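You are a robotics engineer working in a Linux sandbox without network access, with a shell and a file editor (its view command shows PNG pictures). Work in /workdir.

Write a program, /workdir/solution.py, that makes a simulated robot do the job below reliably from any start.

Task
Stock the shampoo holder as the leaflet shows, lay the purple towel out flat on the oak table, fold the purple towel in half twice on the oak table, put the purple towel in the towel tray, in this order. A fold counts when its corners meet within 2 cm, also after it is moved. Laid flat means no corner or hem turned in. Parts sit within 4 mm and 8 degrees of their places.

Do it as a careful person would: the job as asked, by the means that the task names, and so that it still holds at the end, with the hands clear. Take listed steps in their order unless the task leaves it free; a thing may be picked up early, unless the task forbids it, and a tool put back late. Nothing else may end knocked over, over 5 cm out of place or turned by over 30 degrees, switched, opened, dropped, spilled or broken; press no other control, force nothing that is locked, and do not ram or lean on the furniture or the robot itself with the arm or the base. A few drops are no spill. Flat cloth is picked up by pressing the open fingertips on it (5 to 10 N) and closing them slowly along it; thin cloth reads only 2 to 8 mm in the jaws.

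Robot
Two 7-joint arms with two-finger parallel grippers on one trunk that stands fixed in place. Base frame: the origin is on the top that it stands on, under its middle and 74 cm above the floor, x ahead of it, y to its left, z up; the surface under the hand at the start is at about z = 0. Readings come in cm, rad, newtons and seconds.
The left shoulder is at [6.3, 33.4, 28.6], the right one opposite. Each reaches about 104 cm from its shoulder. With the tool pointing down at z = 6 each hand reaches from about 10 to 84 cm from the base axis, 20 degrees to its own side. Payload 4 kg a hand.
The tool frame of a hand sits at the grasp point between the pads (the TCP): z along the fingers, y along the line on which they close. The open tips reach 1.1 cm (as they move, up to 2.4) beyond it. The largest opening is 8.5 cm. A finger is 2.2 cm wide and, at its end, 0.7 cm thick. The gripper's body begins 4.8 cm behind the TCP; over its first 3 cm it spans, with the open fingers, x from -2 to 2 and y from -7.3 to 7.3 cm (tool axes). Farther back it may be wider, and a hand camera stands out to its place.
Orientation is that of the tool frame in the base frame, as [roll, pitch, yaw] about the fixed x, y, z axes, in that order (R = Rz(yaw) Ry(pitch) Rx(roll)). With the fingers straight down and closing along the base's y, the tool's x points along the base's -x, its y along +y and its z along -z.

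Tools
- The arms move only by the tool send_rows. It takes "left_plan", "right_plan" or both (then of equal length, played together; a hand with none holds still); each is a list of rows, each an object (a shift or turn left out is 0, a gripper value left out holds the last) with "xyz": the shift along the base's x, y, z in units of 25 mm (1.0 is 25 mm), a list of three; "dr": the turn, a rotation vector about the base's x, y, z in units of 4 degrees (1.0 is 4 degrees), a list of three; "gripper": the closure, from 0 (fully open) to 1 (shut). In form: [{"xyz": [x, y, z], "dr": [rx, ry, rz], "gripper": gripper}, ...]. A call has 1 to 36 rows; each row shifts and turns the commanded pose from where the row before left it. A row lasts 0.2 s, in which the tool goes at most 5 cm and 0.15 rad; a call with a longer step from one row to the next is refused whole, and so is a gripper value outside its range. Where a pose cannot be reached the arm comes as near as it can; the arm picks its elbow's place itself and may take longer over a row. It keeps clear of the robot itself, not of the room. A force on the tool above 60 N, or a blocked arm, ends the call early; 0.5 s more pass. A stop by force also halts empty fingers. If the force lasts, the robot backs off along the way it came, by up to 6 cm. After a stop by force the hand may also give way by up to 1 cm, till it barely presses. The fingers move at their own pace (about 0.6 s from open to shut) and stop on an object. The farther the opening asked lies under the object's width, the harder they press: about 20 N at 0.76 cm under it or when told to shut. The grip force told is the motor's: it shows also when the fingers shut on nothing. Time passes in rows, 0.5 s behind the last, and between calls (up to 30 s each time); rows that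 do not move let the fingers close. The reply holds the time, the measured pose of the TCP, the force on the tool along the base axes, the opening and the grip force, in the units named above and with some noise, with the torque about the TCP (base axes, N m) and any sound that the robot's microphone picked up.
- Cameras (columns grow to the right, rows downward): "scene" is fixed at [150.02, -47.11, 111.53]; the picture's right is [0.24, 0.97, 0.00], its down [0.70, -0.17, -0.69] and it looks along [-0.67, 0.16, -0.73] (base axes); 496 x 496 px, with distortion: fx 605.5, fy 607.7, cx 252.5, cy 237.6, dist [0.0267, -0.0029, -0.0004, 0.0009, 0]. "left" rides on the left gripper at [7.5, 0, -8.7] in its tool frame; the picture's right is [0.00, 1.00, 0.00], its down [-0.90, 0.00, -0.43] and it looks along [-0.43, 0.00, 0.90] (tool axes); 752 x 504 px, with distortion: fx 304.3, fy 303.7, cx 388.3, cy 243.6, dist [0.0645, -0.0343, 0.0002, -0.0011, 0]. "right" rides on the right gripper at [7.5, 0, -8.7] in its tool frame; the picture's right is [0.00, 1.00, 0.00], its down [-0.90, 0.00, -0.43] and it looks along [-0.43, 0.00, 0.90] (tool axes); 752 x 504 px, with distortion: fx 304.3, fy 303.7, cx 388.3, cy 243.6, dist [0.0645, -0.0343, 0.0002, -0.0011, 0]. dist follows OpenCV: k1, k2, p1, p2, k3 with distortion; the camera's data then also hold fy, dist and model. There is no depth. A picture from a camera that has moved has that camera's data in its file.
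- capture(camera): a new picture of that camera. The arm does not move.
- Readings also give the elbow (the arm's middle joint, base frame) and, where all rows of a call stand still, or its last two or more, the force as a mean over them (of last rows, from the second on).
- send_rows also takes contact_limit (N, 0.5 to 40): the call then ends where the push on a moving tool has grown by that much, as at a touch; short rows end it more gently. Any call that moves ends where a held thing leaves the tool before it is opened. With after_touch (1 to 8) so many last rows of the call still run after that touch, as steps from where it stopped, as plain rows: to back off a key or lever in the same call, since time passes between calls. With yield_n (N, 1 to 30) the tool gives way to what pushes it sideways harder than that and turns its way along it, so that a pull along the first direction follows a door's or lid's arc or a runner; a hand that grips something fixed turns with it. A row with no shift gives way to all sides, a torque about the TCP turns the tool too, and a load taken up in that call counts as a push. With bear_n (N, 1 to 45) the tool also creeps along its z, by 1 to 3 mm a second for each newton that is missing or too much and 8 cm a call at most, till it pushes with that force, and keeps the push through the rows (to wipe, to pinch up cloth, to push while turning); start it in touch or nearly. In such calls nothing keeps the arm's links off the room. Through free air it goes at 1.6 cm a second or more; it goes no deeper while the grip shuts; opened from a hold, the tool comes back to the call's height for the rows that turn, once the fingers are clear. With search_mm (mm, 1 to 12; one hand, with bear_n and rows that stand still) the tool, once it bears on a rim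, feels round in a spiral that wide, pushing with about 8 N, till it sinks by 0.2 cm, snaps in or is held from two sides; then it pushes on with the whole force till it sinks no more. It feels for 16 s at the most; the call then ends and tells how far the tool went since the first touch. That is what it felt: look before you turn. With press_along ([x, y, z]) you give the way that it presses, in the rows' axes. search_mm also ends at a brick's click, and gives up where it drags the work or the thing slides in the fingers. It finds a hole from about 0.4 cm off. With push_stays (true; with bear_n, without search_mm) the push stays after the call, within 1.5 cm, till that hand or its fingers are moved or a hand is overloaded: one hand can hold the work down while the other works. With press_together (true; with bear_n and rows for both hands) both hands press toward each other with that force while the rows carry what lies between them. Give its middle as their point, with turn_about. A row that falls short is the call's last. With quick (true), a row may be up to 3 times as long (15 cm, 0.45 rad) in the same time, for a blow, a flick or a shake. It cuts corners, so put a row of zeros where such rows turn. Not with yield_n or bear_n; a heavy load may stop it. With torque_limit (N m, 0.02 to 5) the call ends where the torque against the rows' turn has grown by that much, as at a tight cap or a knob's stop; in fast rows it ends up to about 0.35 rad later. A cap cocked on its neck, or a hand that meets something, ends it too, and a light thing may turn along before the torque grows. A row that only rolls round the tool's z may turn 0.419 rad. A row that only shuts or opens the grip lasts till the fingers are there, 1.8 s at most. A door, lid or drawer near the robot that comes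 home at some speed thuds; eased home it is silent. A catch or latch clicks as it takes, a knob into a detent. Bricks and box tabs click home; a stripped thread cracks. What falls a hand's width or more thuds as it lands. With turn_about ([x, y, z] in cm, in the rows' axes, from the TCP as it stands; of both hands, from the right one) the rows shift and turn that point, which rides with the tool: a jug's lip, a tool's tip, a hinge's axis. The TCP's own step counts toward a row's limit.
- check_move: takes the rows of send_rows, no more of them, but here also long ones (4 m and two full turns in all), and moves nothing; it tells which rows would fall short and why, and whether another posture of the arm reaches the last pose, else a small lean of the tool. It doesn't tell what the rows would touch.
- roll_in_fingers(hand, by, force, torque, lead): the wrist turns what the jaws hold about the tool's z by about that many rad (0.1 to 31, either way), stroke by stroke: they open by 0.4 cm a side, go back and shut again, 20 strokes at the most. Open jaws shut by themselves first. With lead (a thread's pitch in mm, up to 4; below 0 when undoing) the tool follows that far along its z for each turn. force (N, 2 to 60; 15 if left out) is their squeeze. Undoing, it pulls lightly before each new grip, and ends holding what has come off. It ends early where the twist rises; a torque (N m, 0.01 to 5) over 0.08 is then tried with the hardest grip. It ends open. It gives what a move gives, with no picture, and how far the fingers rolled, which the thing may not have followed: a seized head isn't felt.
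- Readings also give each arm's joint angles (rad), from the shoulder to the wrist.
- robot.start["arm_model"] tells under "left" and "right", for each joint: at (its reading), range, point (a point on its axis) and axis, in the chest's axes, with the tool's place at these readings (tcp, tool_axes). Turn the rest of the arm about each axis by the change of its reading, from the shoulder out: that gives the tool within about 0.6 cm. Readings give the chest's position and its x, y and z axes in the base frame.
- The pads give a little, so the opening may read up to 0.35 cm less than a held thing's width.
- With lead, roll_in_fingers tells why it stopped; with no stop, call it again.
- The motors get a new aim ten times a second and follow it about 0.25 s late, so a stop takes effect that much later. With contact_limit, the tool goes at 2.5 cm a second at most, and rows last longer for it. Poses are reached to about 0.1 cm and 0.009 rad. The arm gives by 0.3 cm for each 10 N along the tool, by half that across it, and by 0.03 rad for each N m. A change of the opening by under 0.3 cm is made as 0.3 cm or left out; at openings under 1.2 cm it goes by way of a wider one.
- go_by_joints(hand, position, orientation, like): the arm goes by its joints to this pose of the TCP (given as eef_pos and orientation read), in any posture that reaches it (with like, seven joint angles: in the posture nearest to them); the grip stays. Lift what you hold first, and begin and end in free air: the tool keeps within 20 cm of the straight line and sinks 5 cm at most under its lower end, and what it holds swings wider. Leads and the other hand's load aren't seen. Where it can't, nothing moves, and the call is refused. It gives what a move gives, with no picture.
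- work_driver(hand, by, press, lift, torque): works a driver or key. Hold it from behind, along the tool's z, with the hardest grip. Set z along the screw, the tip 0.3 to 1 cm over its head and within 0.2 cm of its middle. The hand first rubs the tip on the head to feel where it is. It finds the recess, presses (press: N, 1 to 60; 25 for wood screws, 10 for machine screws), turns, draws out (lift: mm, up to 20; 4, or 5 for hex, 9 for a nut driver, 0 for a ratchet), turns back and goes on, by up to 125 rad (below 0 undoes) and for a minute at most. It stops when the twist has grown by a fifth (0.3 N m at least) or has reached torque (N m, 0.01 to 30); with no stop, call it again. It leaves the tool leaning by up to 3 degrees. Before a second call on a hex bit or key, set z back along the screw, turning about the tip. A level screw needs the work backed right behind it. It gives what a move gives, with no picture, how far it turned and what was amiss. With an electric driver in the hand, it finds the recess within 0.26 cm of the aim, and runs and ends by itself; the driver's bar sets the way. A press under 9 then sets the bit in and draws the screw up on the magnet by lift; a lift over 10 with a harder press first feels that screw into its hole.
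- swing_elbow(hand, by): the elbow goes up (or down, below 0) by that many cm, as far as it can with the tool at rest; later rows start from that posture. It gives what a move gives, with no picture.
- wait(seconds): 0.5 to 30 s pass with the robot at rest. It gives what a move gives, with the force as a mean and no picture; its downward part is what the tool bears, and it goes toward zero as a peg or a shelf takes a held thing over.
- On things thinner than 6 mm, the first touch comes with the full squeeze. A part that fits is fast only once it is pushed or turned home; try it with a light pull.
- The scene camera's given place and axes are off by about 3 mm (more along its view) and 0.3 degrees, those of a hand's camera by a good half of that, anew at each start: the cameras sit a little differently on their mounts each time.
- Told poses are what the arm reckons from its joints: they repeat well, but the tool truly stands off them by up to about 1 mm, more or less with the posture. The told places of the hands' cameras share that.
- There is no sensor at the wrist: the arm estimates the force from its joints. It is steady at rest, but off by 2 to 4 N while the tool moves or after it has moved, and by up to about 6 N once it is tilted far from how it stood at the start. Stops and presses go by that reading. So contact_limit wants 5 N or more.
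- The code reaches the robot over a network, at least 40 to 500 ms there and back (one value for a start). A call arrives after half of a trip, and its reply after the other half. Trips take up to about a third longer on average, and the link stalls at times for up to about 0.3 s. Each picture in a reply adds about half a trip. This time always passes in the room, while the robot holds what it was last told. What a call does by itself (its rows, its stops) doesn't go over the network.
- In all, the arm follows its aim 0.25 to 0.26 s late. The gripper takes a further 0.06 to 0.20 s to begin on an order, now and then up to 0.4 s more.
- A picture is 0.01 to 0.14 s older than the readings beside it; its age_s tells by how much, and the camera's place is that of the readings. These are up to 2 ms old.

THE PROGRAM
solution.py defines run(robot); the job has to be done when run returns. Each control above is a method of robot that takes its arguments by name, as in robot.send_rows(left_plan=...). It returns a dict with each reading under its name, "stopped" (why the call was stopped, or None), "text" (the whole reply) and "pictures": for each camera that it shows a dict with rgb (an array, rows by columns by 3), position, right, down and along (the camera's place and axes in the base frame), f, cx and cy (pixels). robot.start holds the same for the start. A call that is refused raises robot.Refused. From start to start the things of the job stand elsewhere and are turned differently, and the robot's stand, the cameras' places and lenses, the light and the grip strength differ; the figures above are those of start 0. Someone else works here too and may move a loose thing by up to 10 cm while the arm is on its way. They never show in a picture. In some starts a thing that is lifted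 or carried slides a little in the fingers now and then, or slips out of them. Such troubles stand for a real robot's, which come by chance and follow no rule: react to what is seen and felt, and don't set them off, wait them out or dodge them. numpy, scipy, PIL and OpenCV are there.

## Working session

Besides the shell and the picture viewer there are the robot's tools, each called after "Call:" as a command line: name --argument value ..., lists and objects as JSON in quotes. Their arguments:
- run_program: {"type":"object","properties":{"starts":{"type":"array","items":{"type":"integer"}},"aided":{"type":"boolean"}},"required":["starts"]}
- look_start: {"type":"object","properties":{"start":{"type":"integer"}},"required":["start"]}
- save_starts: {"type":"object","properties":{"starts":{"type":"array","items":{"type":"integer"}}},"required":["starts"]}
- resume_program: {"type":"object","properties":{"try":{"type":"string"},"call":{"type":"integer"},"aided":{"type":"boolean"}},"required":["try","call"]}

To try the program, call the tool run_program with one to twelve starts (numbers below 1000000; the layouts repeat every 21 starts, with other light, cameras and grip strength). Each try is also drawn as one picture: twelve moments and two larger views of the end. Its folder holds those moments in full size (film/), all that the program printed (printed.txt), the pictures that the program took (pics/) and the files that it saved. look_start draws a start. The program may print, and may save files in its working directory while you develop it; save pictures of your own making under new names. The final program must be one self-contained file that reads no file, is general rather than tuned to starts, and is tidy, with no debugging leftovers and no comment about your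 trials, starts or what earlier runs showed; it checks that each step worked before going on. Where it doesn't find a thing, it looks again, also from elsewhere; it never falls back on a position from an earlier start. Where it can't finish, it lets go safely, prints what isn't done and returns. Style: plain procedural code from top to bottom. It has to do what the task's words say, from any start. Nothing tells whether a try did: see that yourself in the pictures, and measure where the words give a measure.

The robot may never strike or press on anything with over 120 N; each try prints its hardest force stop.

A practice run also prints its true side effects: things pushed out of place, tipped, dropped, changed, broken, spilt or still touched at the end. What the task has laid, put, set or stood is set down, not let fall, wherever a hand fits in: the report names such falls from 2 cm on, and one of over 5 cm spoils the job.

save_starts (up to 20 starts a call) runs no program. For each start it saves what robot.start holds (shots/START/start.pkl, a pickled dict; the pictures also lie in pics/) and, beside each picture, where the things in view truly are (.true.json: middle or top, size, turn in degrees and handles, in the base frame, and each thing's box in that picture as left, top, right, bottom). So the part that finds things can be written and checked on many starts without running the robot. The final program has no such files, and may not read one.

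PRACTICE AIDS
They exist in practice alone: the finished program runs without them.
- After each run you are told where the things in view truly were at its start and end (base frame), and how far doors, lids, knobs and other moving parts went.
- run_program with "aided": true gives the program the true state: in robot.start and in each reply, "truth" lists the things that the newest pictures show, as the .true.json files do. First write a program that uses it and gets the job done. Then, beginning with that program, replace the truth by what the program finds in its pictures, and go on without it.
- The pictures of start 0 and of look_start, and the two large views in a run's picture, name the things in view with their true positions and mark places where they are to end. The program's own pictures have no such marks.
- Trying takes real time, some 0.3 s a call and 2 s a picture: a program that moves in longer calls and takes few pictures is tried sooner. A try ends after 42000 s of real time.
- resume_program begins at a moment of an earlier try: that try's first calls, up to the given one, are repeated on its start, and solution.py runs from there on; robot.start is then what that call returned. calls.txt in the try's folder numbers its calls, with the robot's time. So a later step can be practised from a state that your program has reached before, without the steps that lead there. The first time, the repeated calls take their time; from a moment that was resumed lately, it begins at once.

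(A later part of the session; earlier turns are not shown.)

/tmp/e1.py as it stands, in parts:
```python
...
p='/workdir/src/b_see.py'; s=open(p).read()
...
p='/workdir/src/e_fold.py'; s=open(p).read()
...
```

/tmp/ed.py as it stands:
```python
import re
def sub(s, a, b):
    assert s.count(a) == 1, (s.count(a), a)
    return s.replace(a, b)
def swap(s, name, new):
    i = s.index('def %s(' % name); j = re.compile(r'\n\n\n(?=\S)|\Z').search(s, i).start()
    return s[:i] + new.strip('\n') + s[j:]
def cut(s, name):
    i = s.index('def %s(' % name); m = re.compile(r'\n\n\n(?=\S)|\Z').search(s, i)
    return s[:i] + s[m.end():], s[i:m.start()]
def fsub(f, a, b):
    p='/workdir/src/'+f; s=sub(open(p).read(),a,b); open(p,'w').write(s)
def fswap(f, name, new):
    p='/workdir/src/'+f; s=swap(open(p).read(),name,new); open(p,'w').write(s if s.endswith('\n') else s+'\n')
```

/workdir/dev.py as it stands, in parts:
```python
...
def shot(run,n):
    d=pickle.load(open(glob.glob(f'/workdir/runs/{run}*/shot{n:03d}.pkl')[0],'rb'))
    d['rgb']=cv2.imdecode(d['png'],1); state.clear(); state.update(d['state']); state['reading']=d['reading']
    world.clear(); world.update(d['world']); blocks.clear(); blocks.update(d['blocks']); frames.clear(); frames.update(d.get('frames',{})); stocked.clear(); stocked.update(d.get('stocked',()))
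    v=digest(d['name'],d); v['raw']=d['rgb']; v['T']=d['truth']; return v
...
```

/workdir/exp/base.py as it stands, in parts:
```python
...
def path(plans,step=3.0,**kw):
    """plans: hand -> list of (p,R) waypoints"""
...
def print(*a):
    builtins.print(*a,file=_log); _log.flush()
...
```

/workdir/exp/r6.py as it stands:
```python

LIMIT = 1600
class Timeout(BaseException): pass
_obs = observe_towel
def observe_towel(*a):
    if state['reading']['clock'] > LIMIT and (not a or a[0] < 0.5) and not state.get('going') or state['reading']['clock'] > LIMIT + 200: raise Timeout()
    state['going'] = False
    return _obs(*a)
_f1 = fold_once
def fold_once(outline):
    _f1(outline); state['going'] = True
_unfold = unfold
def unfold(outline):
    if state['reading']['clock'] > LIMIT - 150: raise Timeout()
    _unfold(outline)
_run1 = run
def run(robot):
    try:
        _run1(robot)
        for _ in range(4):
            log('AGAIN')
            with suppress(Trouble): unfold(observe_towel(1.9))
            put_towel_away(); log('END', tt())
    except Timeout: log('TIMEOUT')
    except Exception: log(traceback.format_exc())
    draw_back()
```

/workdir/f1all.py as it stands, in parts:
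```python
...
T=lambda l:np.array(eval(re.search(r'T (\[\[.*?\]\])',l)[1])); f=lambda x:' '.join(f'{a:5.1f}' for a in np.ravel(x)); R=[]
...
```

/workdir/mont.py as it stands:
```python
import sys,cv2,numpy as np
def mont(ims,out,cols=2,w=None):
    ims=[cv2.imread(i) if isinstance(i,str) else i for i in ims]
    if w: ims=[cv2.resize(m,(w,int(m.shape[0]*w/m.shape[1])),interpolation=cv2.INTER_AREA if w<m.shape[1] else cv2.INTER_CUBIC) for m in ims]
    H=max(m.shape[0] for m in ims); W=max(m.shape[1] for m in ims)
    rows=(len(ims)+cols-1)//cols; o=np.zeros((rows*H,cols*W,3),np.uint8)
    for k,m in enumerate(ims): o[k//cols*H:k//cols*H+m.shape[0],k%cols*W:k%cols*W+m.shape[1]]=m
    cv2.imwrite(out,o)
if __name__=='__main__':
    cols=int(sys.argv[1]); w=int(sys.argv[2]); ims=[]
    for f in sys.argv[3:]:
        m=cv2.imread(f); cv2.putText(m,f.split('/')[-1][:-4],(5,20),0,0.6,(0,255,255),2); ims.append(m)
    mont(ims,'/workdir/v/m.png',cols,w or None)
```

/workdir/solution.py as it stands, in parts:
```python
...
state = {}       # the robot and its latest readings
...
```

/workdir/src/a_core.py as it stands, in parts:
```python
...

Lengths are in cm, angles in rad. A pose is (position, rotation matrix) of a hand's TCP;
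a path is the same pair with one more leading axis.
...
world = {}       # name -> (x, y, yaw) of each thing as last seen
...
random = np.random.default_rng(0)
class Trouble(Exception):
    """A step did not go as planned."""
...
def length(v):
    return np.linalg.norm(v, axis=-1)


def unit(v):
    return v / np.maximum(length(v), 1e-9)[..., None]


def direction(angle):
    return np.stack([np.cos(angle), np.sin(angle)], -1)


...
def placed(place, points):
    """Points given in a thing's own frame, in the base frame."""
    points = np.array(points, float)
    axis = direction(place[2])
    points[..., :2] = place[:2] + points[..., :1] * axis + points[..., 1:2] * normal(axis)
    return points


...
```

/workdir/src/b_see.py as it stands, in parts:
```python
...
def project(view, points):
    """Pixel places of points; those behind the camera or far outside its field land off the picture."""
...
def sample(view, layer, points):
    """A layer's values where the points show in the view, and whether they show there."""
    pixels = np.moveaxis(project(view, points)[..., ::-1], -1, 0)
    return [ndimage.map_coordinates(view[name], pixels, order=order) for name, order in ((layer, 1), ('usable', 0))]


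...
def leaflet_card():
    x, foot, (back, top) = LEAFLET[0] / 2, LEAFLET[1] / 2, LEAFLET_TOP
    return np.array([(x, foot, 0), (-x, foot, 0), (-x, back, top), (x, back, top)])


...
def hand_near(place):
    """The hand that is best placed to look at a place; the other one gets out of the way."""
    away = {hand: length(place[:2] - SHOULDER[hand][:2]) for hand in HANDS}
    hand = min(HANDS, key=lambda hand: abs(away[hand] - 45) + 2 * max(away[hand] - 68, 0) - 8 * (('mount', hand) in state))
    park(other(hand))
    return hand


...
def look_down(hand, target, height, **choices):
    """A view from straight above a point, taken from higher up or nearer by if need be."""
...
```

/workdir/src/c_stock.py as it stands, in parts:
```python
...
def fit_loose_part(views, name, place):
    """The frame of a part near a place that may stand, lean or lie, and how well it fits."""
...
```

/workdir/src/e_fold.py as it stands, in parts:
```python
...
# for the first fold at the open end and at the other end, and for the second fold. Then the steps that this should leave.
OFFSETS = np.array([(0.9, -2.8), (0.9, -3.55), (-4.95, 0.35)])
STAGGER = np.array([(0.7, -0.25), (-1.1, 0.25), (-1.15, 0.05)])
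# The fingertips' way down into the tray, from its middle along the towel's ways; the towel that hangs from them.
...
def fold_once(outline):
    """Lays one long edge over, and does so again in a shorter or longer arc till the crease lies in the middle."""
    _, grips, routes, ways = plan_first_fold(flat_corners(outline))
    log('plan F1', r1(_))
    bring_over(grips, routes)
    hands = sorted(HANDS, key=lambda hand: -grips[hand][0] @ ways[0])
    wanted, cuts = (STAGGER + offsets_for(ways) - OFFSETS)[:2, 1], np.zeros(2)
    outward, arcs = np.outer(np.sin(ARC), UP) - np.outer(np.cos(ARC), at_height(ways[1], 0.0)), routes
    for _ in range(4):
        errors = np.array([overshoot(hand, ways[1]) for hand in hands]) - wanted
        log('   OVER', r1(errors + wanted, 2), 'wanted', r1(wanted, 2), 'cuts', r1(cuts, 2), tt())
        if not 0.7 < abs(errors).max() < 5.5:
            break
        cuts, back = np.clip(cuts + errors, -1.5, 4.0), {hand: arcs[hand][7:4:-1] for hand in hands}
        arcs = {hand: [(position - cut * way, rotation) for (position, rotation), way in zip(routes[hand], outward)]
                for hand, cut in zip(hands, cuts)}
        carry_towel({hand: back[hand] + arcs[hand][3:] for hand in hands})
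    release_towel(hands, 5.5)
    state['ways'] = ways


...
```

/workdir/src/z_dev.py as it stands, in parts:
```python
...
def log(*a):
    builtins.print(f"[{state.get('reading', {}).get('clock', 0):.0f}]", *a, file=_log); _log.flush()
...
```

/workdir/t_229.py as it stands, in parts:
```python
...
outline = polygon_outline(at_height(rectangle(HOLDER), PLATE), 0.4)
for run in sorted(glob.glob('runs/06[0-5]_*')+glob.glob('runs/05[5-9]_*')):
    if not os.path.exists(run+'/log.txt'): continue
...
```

```bash
cd /workdir; grep -v "shot\|check\|holder\|slide\|hover\|nadir\|pre \|   >" runs/066_start230/log.txt | cut -c1-200 | head -20; python3 - <<'E'
import sys; sys.path.insert(0,'/tmp')
from ed import *
fsub('b_see.py','''def look_over(target, across):''','''def look_around(hand, target, radius, height, count):
    """Views from points on a circle above a place, as far as they can be reached."""
    views = []
    for angle in (np.arange(count) + random.random()) * 2 * np.pi / count:
        with suppress(Trouble):
            views.append(look_down(hand, target[:2] + radius * direction(angle), height))
    if len(views) < 2:
        raise Trouble('no viewpoint is within reach')
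    return views


def look_over(target, across):''')
fsub('c_stock.py',"[look_down(hand, before[:2] + 12 * direction(angle), 38) for angle in np.arange(3) * 2.1 + random.random()]","look_around(hand, before, 12, 38, 3)")
fsub('c_stock.py',"""            hand = hand_near(place)
            views = [look_down(hand, place + 11 * direction(angle), 28) for angle in np.arange(4) * np.pi / 2 + random.random()]
            frame, score = fit_loose_part(views, name, place)""","""            frame, score = fit_loose_part(look_around(hand_near(place), place, 11, 28, 4), name, place)""")
E
grep -B12 -A6 "left hand did not arrive" runs/065_start222/log.txt | cut -c1-220; grep -B7 -A3 "not where it was" runs/065_start223/log.txt | cut -c1-220 | head -40
```

```text
[196] search shampoo bottle 1.28 [16.3, -8.4, 2.4] [21.1, -7.91, 1.9] [-1.0, -0.09, -0.02] centre [15.5, -8.4, 1.8] [[15.4, -8.4, 1.9], ('tilt', 90), ('foot_top_z', [-0.8, 4.6])]
[196] plan shampoo bottle left 0.0 [18.0, -8.0, 0.0] [0.04, 0.0, -1.0] [-0.96, -0.26, -0.07]
[213] plan shampoo bottle left 1.2 [18.0, -8.0, 0.0] [0.04, 0.0, -1.0] [-0.96, -0.26, -0.07]
[230] grip 3.63 ([-1.18, 0.05, 1.11], [[15.4, -8.4, 1.9], ('tilt', 90), ('foot_top_z', [-0.8, 4.6])])
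[243] down [18.01, -7.95, 0.08] [1.3, -2.4, -0.2] ([-1.18, 0.06, 1.18], [[18.0, -7.9, 5.8], ('tilt', 2), ('foot_top_z', [0.0, 11.6])])
[246] left [[18.2, -7.9, 5.8], ('tilt', 0), ('foot_top_z', [0.0, 11.5])] [60.25, -49.42]
[257] search shampoo bottle 1.28 [18.3, -8.0, 2.9] [18.26, -8.01, 0.15] [0.01, 0.0, 1.0] centre [18.3, -8.0, 5.8] [[18.2, -7.9, 5.8], ('tilt', 0), ('foot_top_z', [0.0, 11.5])]
[257] plan shampoo bottle right 13.8 [60.2, -49.6, 0.8] [-0.14, 0.04, -0.99] [0.14, 0.04, -0.99]
[279] plan shampoo bottle right 13.6 [60.2, -49.6, 0.8] [-0.15, 0.0, -0.99] [-0.13, -0.07, -0.99]
[292] grip 3.67 ([-0.21, 0.01, 2.12], [[18.2, -7.9, 5.8], ('tilt', 0), ('foot_top_z', [0.0, 11.5])])
[312] down [60.22, -49.49, 0.84] [2.2, 0.2, 2.4] ([-0.09, -0.03, 2.18], [[60.1, -49.6, 6.6], ('tilt', 0), ('foot_top_z', [0.8, 12.3])])
[314] left [[60.1, -49.5, 6.6], ('tilt', 0), ('foot_top_z', [0.8, 12.3])] [60.25, -49.42]
[314] plan rinse bottle right 13.0 [56.0, -45.4, 0.8] [-0.0, -0.0, -1.0] [0.0, -0.0, -1.0]
[318] plan rinse bottle right 13.0 [56.0, -45.3, 0.8] [-0.0, -0.0, -1.0] [0.0, -0.0, -1.0]
[326] grip 3.67 ([0.0, 0.02, 2.28], [[43.5, -26.6, 5.8], ('tilt', 0), ('foot_top_z', [0.0, 11.5])])
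[338] down [56.05, -45.34, 0.83] [0.7, -0.6, 2.3] ([0.07, 0.02, 2.31], [[56.0, -45.3, 6.6], ('tilt', 0), ('foot_top_z', [0.8, 12.3])])
[340] left [[56.0, -45.3, 6.6], ('tilt', 0), ('foot_top_z', [0.8, 12.3])] [56.07, -45.23]
[340] plan tonic bottle right 12.5 [51.9, -41.1, 0.8] [0.13, -0.07, -0.99] [0.11, -0.11, -0.99]
[344] plan tonic bottle right 12.5 [51.9, -41.1, 0.8] [0.13, -0.07, -0.99] [0.11, -0.11, -0.99]
[351] grip 3.63 ([-0.2, -0.0, 2.12], [[73.1, -46.8, 5.8], ('tilt', 0), ('foot_top_z', [0.0, 11.5])])
[1297]    elbow [7.1, -14.6, 4.5] [7.1, -14.7, 4.6] 0.8
[1297]    view T [[56.8, 40.5, 0.7], [56.6, 39.8, 1.3], [56.7, 40.2, 1.8], [57.5, 40.2, 2.4]] open 0.26 top 3.7 gaps 01:0.7 32:0.8 03:0.8 12:0.4 02:0.3 13:1.0
[1297]    shot 147 left call 697
[1298]    > 698 left hand out of reach, approached as far as the arm can: row 1
[1298]    elbow [7.1, -14.7, 4.6] [7.1, -14.7, 4.6] 1.1
[1302]    elbow [8.6, -11.8, 4.9] [1.9, -2.5, 0.2] 2.0
[1302]    view T [[56.8, 40.5, 0.7], [56.6, 39.8, 1.3], [56.7, 40.2, 1.8], [57.5, 40.2, 2.4]] open 0.26 top 3.7 gaps 01:0.7 32:0.8 03:0.8 12:0.4 02:0.3 13:1.0
[1302]    shot 148 left call 702
[1302] CORNERS tray 
      EST 0.77 u   1.3   1.4   1.2   0.6 v   0.7   0.4   0.4   0.3 support 37 shots [144, 145, 146, 147, 148] all [78.0, 37.0, 40.0, 46.0]
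      TRU 0.98 u   1.3   1.6   1.5   0.7 v   0.5  -0.2   0.2   0.1 z   0.7   1.3   1.8   2.4
[1318]    > 704 left hand out of reach, approached as far as the arm can: row 9 (row 9: joint 5, 7 at its end (1 is at the shoulder); short by 2.0 cm and 0.052 rad)
[1318] TROUBLE the left hand did not arrive None
[1319]    > 705 left hand out of reach, approached as far as the arm can: row 1 (row 1: joint 5, 7 at its end (1 is at the shoulder); short by 2.7 cm and 0.07 rad)
[1336]    shot 149 right call 710
[1336] holder [49.62, -35.68, -1.67] 0.79 [49.7, -35.6, 1.5] -96.0
[1336] check tonic bottle 0.07 0.94
[1336] check shampoo bottle 0.24 0.89
[1336] check mask tub 0.13 0.91
[1038] towel [27.25, 43.18, 1.43] [43.71, 16.52] area 0.487 1 T [[31.3, 24.8, 0.3], [26.9, 23.6, 0.3], [28.5, 61.4, 0.3], [38.2, 58.1, 0.3]] open 0.48 top 3.6 gaps 01:4.6 32:10.2 03:34.0 12:37.8 02:36.7 13:36.3
[1038] sizes [[8.22, 37.88], [14.16, 5.65]] 0.763 tray -36.73
[1038] STAGE 0
[1038] tips [(0.48, [32.9, 23.9]), (0.34, [37.5, 58.3]), (0.77, [31.6, 65.1]), (0.87, [16.5, 22.5])]
[1038] pairs [(1.03, [31.6, 65.1], [16.5, 22.5]), (0.62, [32.9, 23.9], [31.6, 65.1]), (0.44, [37.5, 58.3], [16.5, 22.5]), (0.28, [32.9, 23.9], [37.5, 58.3])] -23.2
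[1043]    shot 114 left call 536
[1043] pinch left [30.2, 63.9] [0.67, -0.75] tilt -0.0 shift 1.95 1.0
[1043] TROUBLE the towel is not where it was
[1048]    shot 115 left call 539
[1048] towel [27.21, 43.08, 1.44] [43.57, 16.52] area 0.484 1 T [[31.3, 24.8, 0.3], [26.9, 23.6, 0.3], [28.5, 61.4, 0.3], [38.2, 58.1, 0.3]] open 0.48 top 3.6 gaps 01:4.6 32:10.2 03:34.0 12:37.8 02:36.7 13:36.3
[1048] sizes [[8.4, 37.97], [14.04, 5.63]] 0.761 tray -36.74
[1048] STAGE 0
[1048] tips [(0.5, [33.0, 23.7]), (0.27, [37.4, 58.3]), (0.74, [31.7, 65.0]), (0.8, [16.6, 22.3])]
[1048] pairs [(1.0, [31.7, 65.0], [16.6, 22.3]), (0.59, [33.0, 23.7], [31.7, 65.0]), (0.34, [37.4, 58.3], [16.6, 22.3]), (0.26, [33.0, 23.7], [37.4, 58.3])] -22.4
[1053]    shot 116 left call 542
[1053] pinch left [30.3, 63.6] [0.69, -0.73] tilt -0.0 shift 1.95 1.0
[1053] TROUBLE the towel is not where it was
[1057]    shot 117 left call 545
[1057] towel [27.27, 43.07, 1.43] [43.67, 16.46] area 0.485 1 T [[31.3, 24.8, 0.3], [26.9, 23.6, 0.3], [28.5, 61.4, 0.3], [38.2, 58.1, 0.3]] open 0.48 top 3.6 gaps 01:4.6 32:10.2 03:34.0 12:37.8 02:36.7 13:36.3
[1057] sizes [[8.31, 37.97], [13.77, 5.73]] 0.763 tray -36.76
```

```bash
cd /workdir; cat > t_leaf2.py <<'E'
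from dev import *
runs={}
for d in sorted(glob.glob('runs/05[5-9]_*')+glob.glob('runs/065_*')):
    if len(glob.glob(d+'/shot*'))>30: runs[int(d.split('start')[1])%21]=d[5:]
ims=[]
for k in sorted(runs):
    shot(runs[k],20); place=world['leaflet'].copy(); C=placed(place,leaflet_card())
    W,H=630,450
    a,b=np.meshgrid(np.linspace(0,1,W),np.linspace(1,0,H))
    P=C[0]+a[...,None]*(C[1]-C[0])+b[...,None]*(C[3]-C[0]); nrm=unit(np.cross(C[3]-C[0],C[1]-C[0])); nrm*=np.sign(nrm[2])
    best=None
    for n in list(range(1,30)):
        v=shot(runs[k],n); px=project(v,P[::10,::10]); seen=sample(v,'light',P[::10,::10])[1]
        e=v['position']-P[::10,::10]; q=(seen*np.minimum(np.sqrt(np.maximum(unit(e)@nrm,0))*v['f']/length(e),8)).mean()
        if best is None or q>best[0]: best=(q,v)
    v=best[1]; px=project(v,P).astype(np.float32); im=cv2.remap(v['raw'][...,::-1],px[...,0],px[...,1],cv2.INTER_LINEAR).copy()
    cv2.putText(im,str(k),(5,30),0,1,(0,0,255),2); ims.append(im)
mont(ims[:12],'v/m.png',4,470); mont(ims[12:],'v/m2.png',3,470)
E
python3 t_leaf2.py
```

```text
(no output)
```

View /workdir/v/m.png

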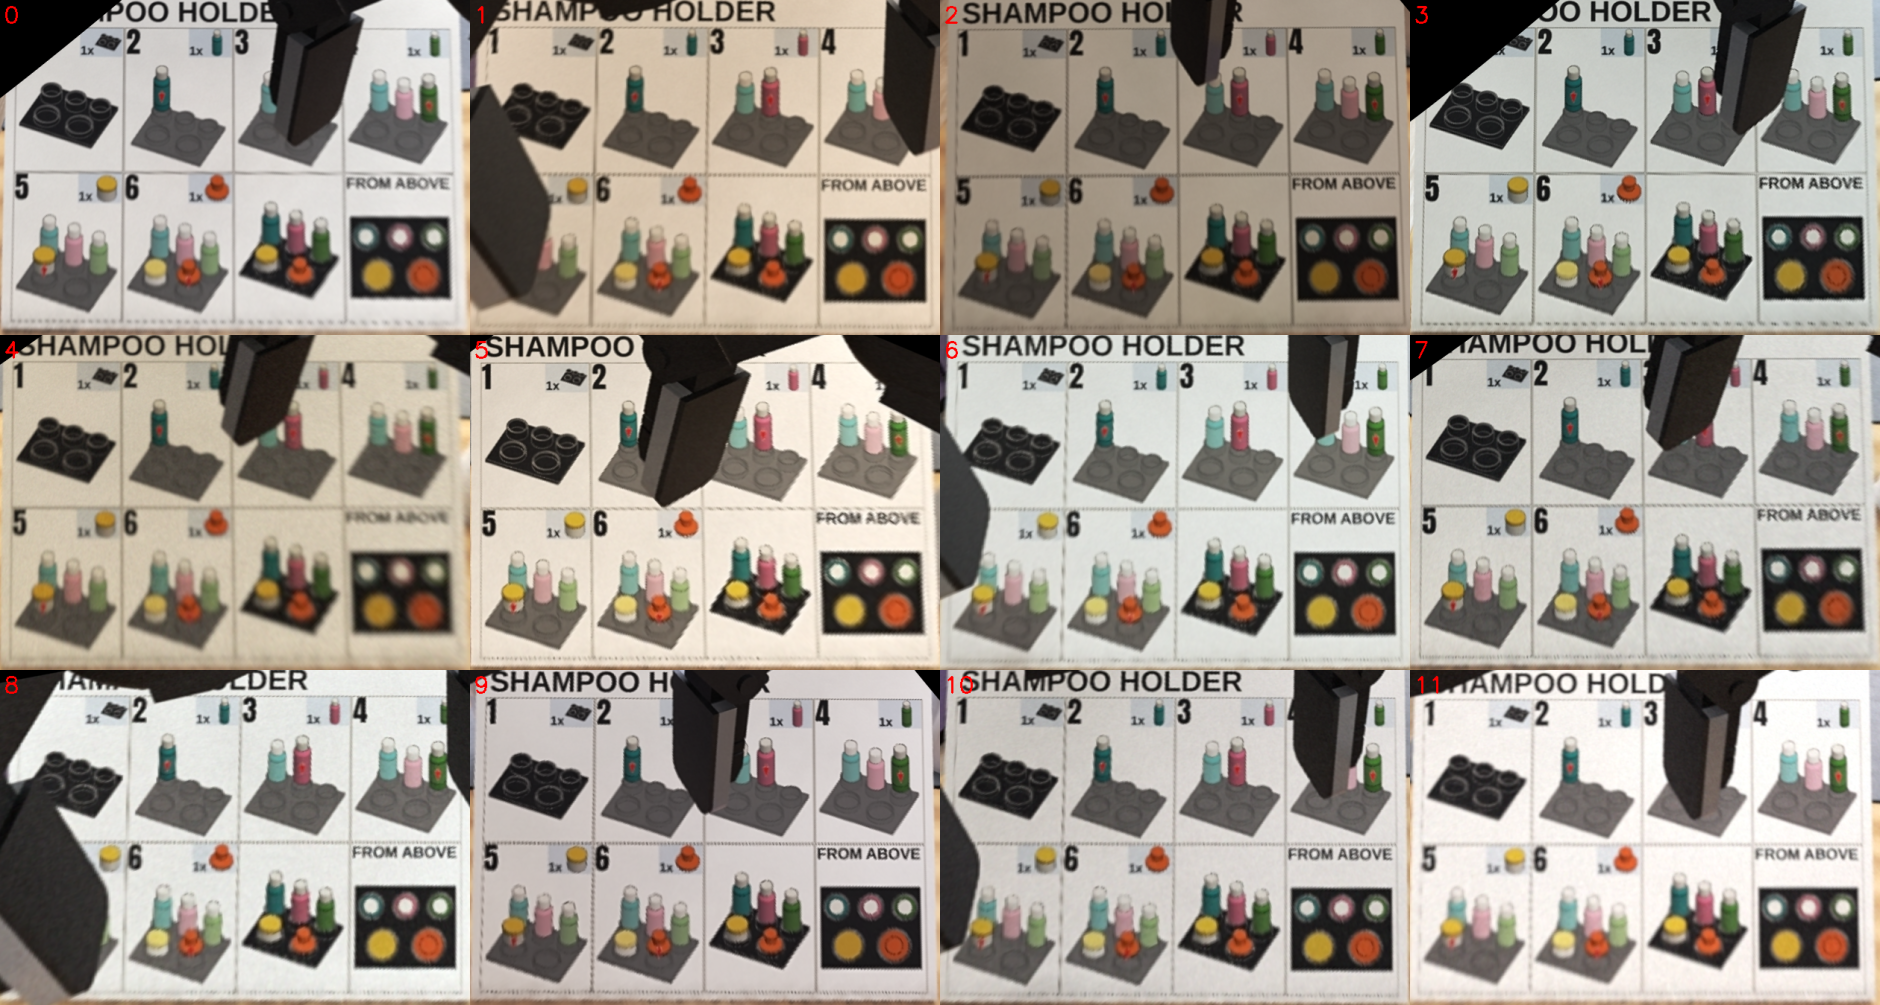

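View /workdir/v/m2.png

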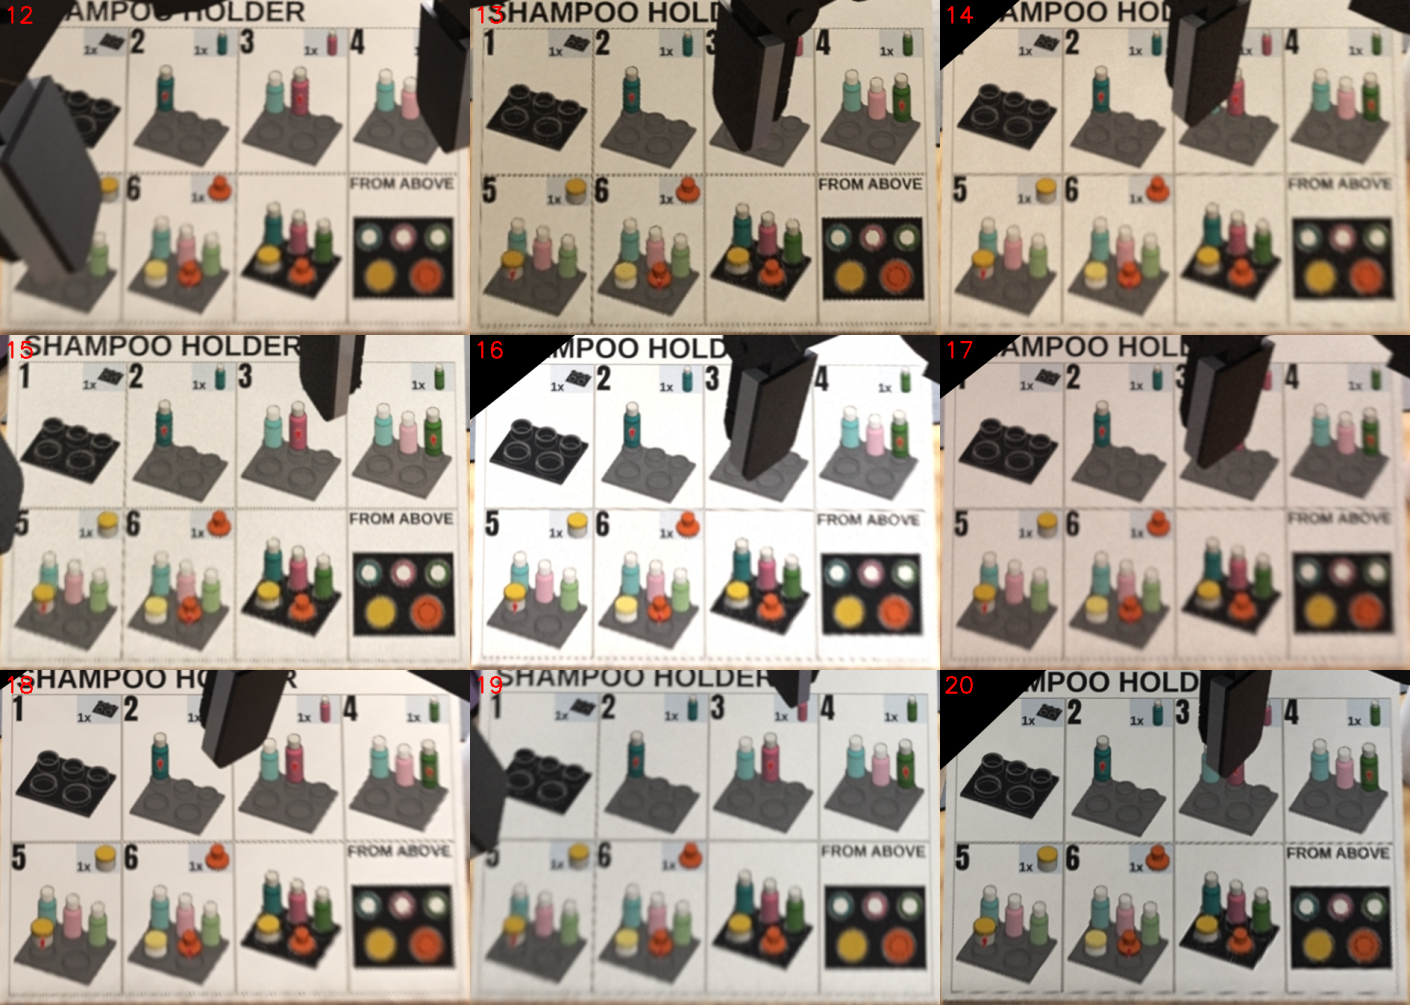

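```bash
cd /workdir; cat > t_off.py <<'E'
import re,sys,glob,numpy as np
from scipy import optimize
TB=[];TY=[]
for d in sorted(sum((glob.glob(f'runs/{a}_*') for a in sys.argv[1:]),[])):
    L=open(d+'/log.txt').read().split('\n'); prev=None
    for i,l in enumerate(L):
        if 'CORNERS' in l and 'TRU' in L[i+2]:
            x=[float(a) for a in re.findall(r'-?\d+\.\d+',L[i+2])]; C=np.array([x[1:5],x[5:9]]).T; z=np.array(x[9:13]); w=l.split()[2]
            if np.diff(z).min()>0.15:
                if w=='table': TB.append(C)
                elif prev=='table': TY.append(C)
            prev=w
TB,TY=np.array(TB),np.array(TY)
gap=lambda C:np.linalg.norm(C[:,:,None]-C[:,None],axis=-1).max((1,2))
for n,X,th in (('table',TB,1.7),('tray',TY,1.9)):
    R=X-X[:,1:2]; print(n,len(X),'mean rel L2',R.mean(0).T.round(2).tolist(),'sd',R.std(0).T.round(2).tolist())
    f=lambda p:np.mean(1/(1+np.exp(-(gap(X+np.insert(p.reshape(3,2),1,0,0))-th)/0.25)))+0.02*(p**2).sum()
    r=optimize.minimize(f,np.zeros(6),method='Powell'); S=np.insert(r.x.reshape(3,2),1,0,0)
    print('  now',f(np.zeros(6)).round(3),np.median(gap(X)).round(2),'best',round(r.fun,3),np.median(gap(X+S)).round(2),S.T.round(2).tolist())
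E
python3 t_off.py 065; python3 t_off.py 059; python3 t_off.py 058;  python3 t_off.py 057; for b in 057 058 059; do grep -h "^OFFSETS\|^STAGGER" $(ls -d runs/${b}_* | head -1)/*.py; done; python3 f1all.py 055 056 057 058 059 065 | head -6
```

```text
table 24 mean rel L2 [[-0.78, 0.0, 0.1, -1.13], [0.32, 0.0, 0.27, 0.25]] sd [[0.41, 0.0, 0.31, 0.36], [0.67, 0.0, 0.59, 1.0]]
  now 0.516 1.69 best 0.242 1.19 [[0.52, 0.0, -0.21, 0.78], [-0.38, 0.0, -0.35, -0.27]]
tray 15 mean rel L2 [[-0.39, 0.0, -0.17, -1.85], [0.61, 0.0, 0.35, 0.54]] sd [[0.45, 0.0, 0.3, 0.61], [0.63, 0.0, 0.54, 0.87]]
  now 0.682 2.02 best 0.221 1.21 [[0.05, 0.0, -0.09, 1.26], [-0.6, 0.0, -0.17, -0.43]]
table 22 mean rel L2 [[-0.55, 0.0, 0.05, -1.05], [-0.06, 0.0, 0.14, -0.18]] sd [[0.48, 0.0, 0.42, 0.44], [0.51, 0.0, 0.44, 0.94]]
  now 0.474 1.63 best 0.266 1.17 [[0.2, 0.0, -0.27, 0.81], [0.04, 0.0, 0.03, 0.08]]
tray 8 mean rel L2 [[-0.21, 0.0, -0.16, -1.42], [-0.05, 0.0, 0.14, 0.2]] sd [[0.91, 0.0, 0.59, 0.79], [0.77, 0.0, 0.69, 0.63]]
  now 0.505 1.76 best 0.212 1.23 [[0.23, 0.0, 0.18, 1.25], [-0.38, 0.0, -0.31, -0.34]]
table 25 mean rel L2 [[-0.8, 0.0, 0.14, -0.97], [0.37, 0.0, 0.04, -0.4]] sd [[0.37, 0.0, 0.43, 0.38], [0.59, 0.0, 0.51, 1.04]]
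  now 0.461 1.6 best 0.213 0.96 [[0.55, 0.0, -0.23, 0.72], [-0.47, 0.0, 0.15, 0.16]]
tray 14 mean rel L2 [[-0.69, 0.0, -0.26, -1.25], [0.8, 0.0, 0.41, 0.29]] sd [[0.55, 0.0, 0.96, 0.81], [0.49, 0.0, 0.69, 0.72]]
  now 0.6 1.91 best 0.28 1.29 [[0.7, 0.0, -0.21, 1.19], [-0.69, 0.0, -0.06, -0.34]]
table 25 mean rel L2 [[-0.7, 0.0, -0.03, -1.22], [-0.41, 0.0, 0.46, 0.05]] sd [[0.42, 0.0, 0.51, 0.46], [0.33, 0.0, 0.3, 0.86]]
  now 0.486 1.71 best 0.203 1.05 [[0.42, 0.0, -0.29, 0.76], [0.27, 0.0, -0.57, -0.16]]
tray 7 mean rel L2 [[-0.74, 0.0, -0.37, -1.54], [0.4, 0.0, 0.34, 0.26]] sd [[0.8, 0.0, 0.17, 0.56], [0.26, 0.0, 0.37, 0.82]]
  now 0.473 1.65 best 0.118 1.25 [[0.66, 0.0, 0.12, 1.24], [-0.41, 0.0, -0.14, -0.23]]
OFFSETS = np.array([(1.0, -3.0), (1.0, -3.5), (-4.95, 0.15)])
STAGGER = np.array([(0.85, -0.25), (-1.05, 0.3), (-1.1, -0.1)])
OFFSETS = np.array([(0.9, -2.75), (0.9, -3.55), (-4.95, 0.35)])
STAGGER = np.array([(0.7, 0.0), (-1.1, 0.3), (-1.15, 0.05)])
055 23 goal u,v far u,v   0.8  -0.5   1.4   0.6 sd   0.3   1.5   0.5   1.7 | laid   0.9  -3.0   1.4  -3.0 | bottom at laid   0.4  -0.6 sd   0.5   0.6
056 23 goal u,v far u,v   1.0  -0.3   1.5   0.8 sd   0.3   0.6   0.3   0.8 | laid   1.0  -2.8   1.5  -3.1 | bottom at laid   0.3  -0.5 sd   0.7   0.7
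057 24 goal u,v far u,v   0.7   0.2   1.1   0.5 sd   0.4   0.5   0.4   0.9 | laid   0.8  -2.6   1.1  -3.4 | bottom at laid   0.1  -0.4 sd   0.3   0.5
058 26 goal u,v far u,v   0.7  -0.4   1.2   0.7 sd   0.5   0.6   0.4   1.0 | laid   0.7  -3.0   1.3  -3.6 | bottom at laid   0.1  -0.6 sd   0.5   0.6
059 28 goal u,v far u,v   0.7  -0.2   1.2   0.6 sd   0.5   0.6   0.5   1.0 | laid   0.7  -2.7   1.3  -3.4 | bottom at laid   0.1  -0.5 sd   0.5   0.6
065 28 goal u,v far u,v   0.8  -0.6   1.0   0.2 sd   0.5   0.7   0.5   1.2 | laid   0.9  -3.0   1.3  -3.6 | bottom at laid   0.5  -0.0 sd   0.6   0.9Traceback (most recent call last):
  File "/workdir/f1all.py", line 31, in <module>
    for r in sorted((r for r in R if r[0]>='055'),key=lambda r:r[5]): print(r[0],r[1],f(r[2:6]),'|',f(r[6:10]),'|',f(r[10:12]),'|',f(r[12:14]),'|',f(r[14:16]),'|',f(r[16]),'|',f(r[17:21]),'|',f(r[21:]))
                                                                      ~~~~~^^^^^^^^^^^^^^^^^^^^^^^^^^^^^^^^^^^^^^^^^^^^^^^^^^^^^^^^^^^^^^^^^^^^^^^^^^^^^^^^^^^^^^^^^^^^^^^^^^^^^^^^^^^^^^^^^^^^^^^^^^^^^^^
BrokenPipeError: [Errno 32] Broken pipe
```

```bash
cd /workdir; python3 - <<'E'
import sys; sys.path.insert(0,'/tmp')
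from ed import *
fsub('e_fold.py',"[(0.9, -2.8), (0.9, -3.55), (-4.95, 0.35)]","[(1.1, -2.75), (1.1, -3.6), (-4.85, 0.35)]")
fsub('e_fold.py',"[(0.7, -0.25), (-1.1, 0.25), (-1.15, 0.05)]","[(0.95, -0.1), (-1.0, 0.2), (-1.0, 0.05)]")
s=open('exp/r6.py').read()
s=s.replace('LIMIT = 1600','LIMIT = 2300').replace("for _ in range(4):","for _ in range(4 * (state['reading']['clock'] < 1000)):\n            if state['reading']['clock'] > 1000: break")
open('exp/r7.py','w').write(s)
E
./build.sh exp/r7.py; python3 strip.py; timeout 300 python3 mock.py 19 14 2>&1 | grep -i "error\|Traceback\|Stopped" | head; rm -rf /tmp/src_067; cp -r src /tmp/src_067; df -h /workdir | tail -1; tail -25 solution.py | head -8
```

```text
2272 solution.py
unused top ['run']
polygon_outline unused {'eye'}
2126 lines; longest 146 16
/dev/vda        252G   14G   68G  18% /
class Timeout(BaseException): pass
_obs = observe_towel
def observe_towel(*a):
    if state['reading']['clock'] > LIMIT and (not a or a[0] < 0.5) and not state.get('going') or state['reading']['clock'] > LIMIT + 200: raise Timeout()
    state['going'] = False
    return _obs(*a)
_f1 = fold_once
def fold_once(outline):
```

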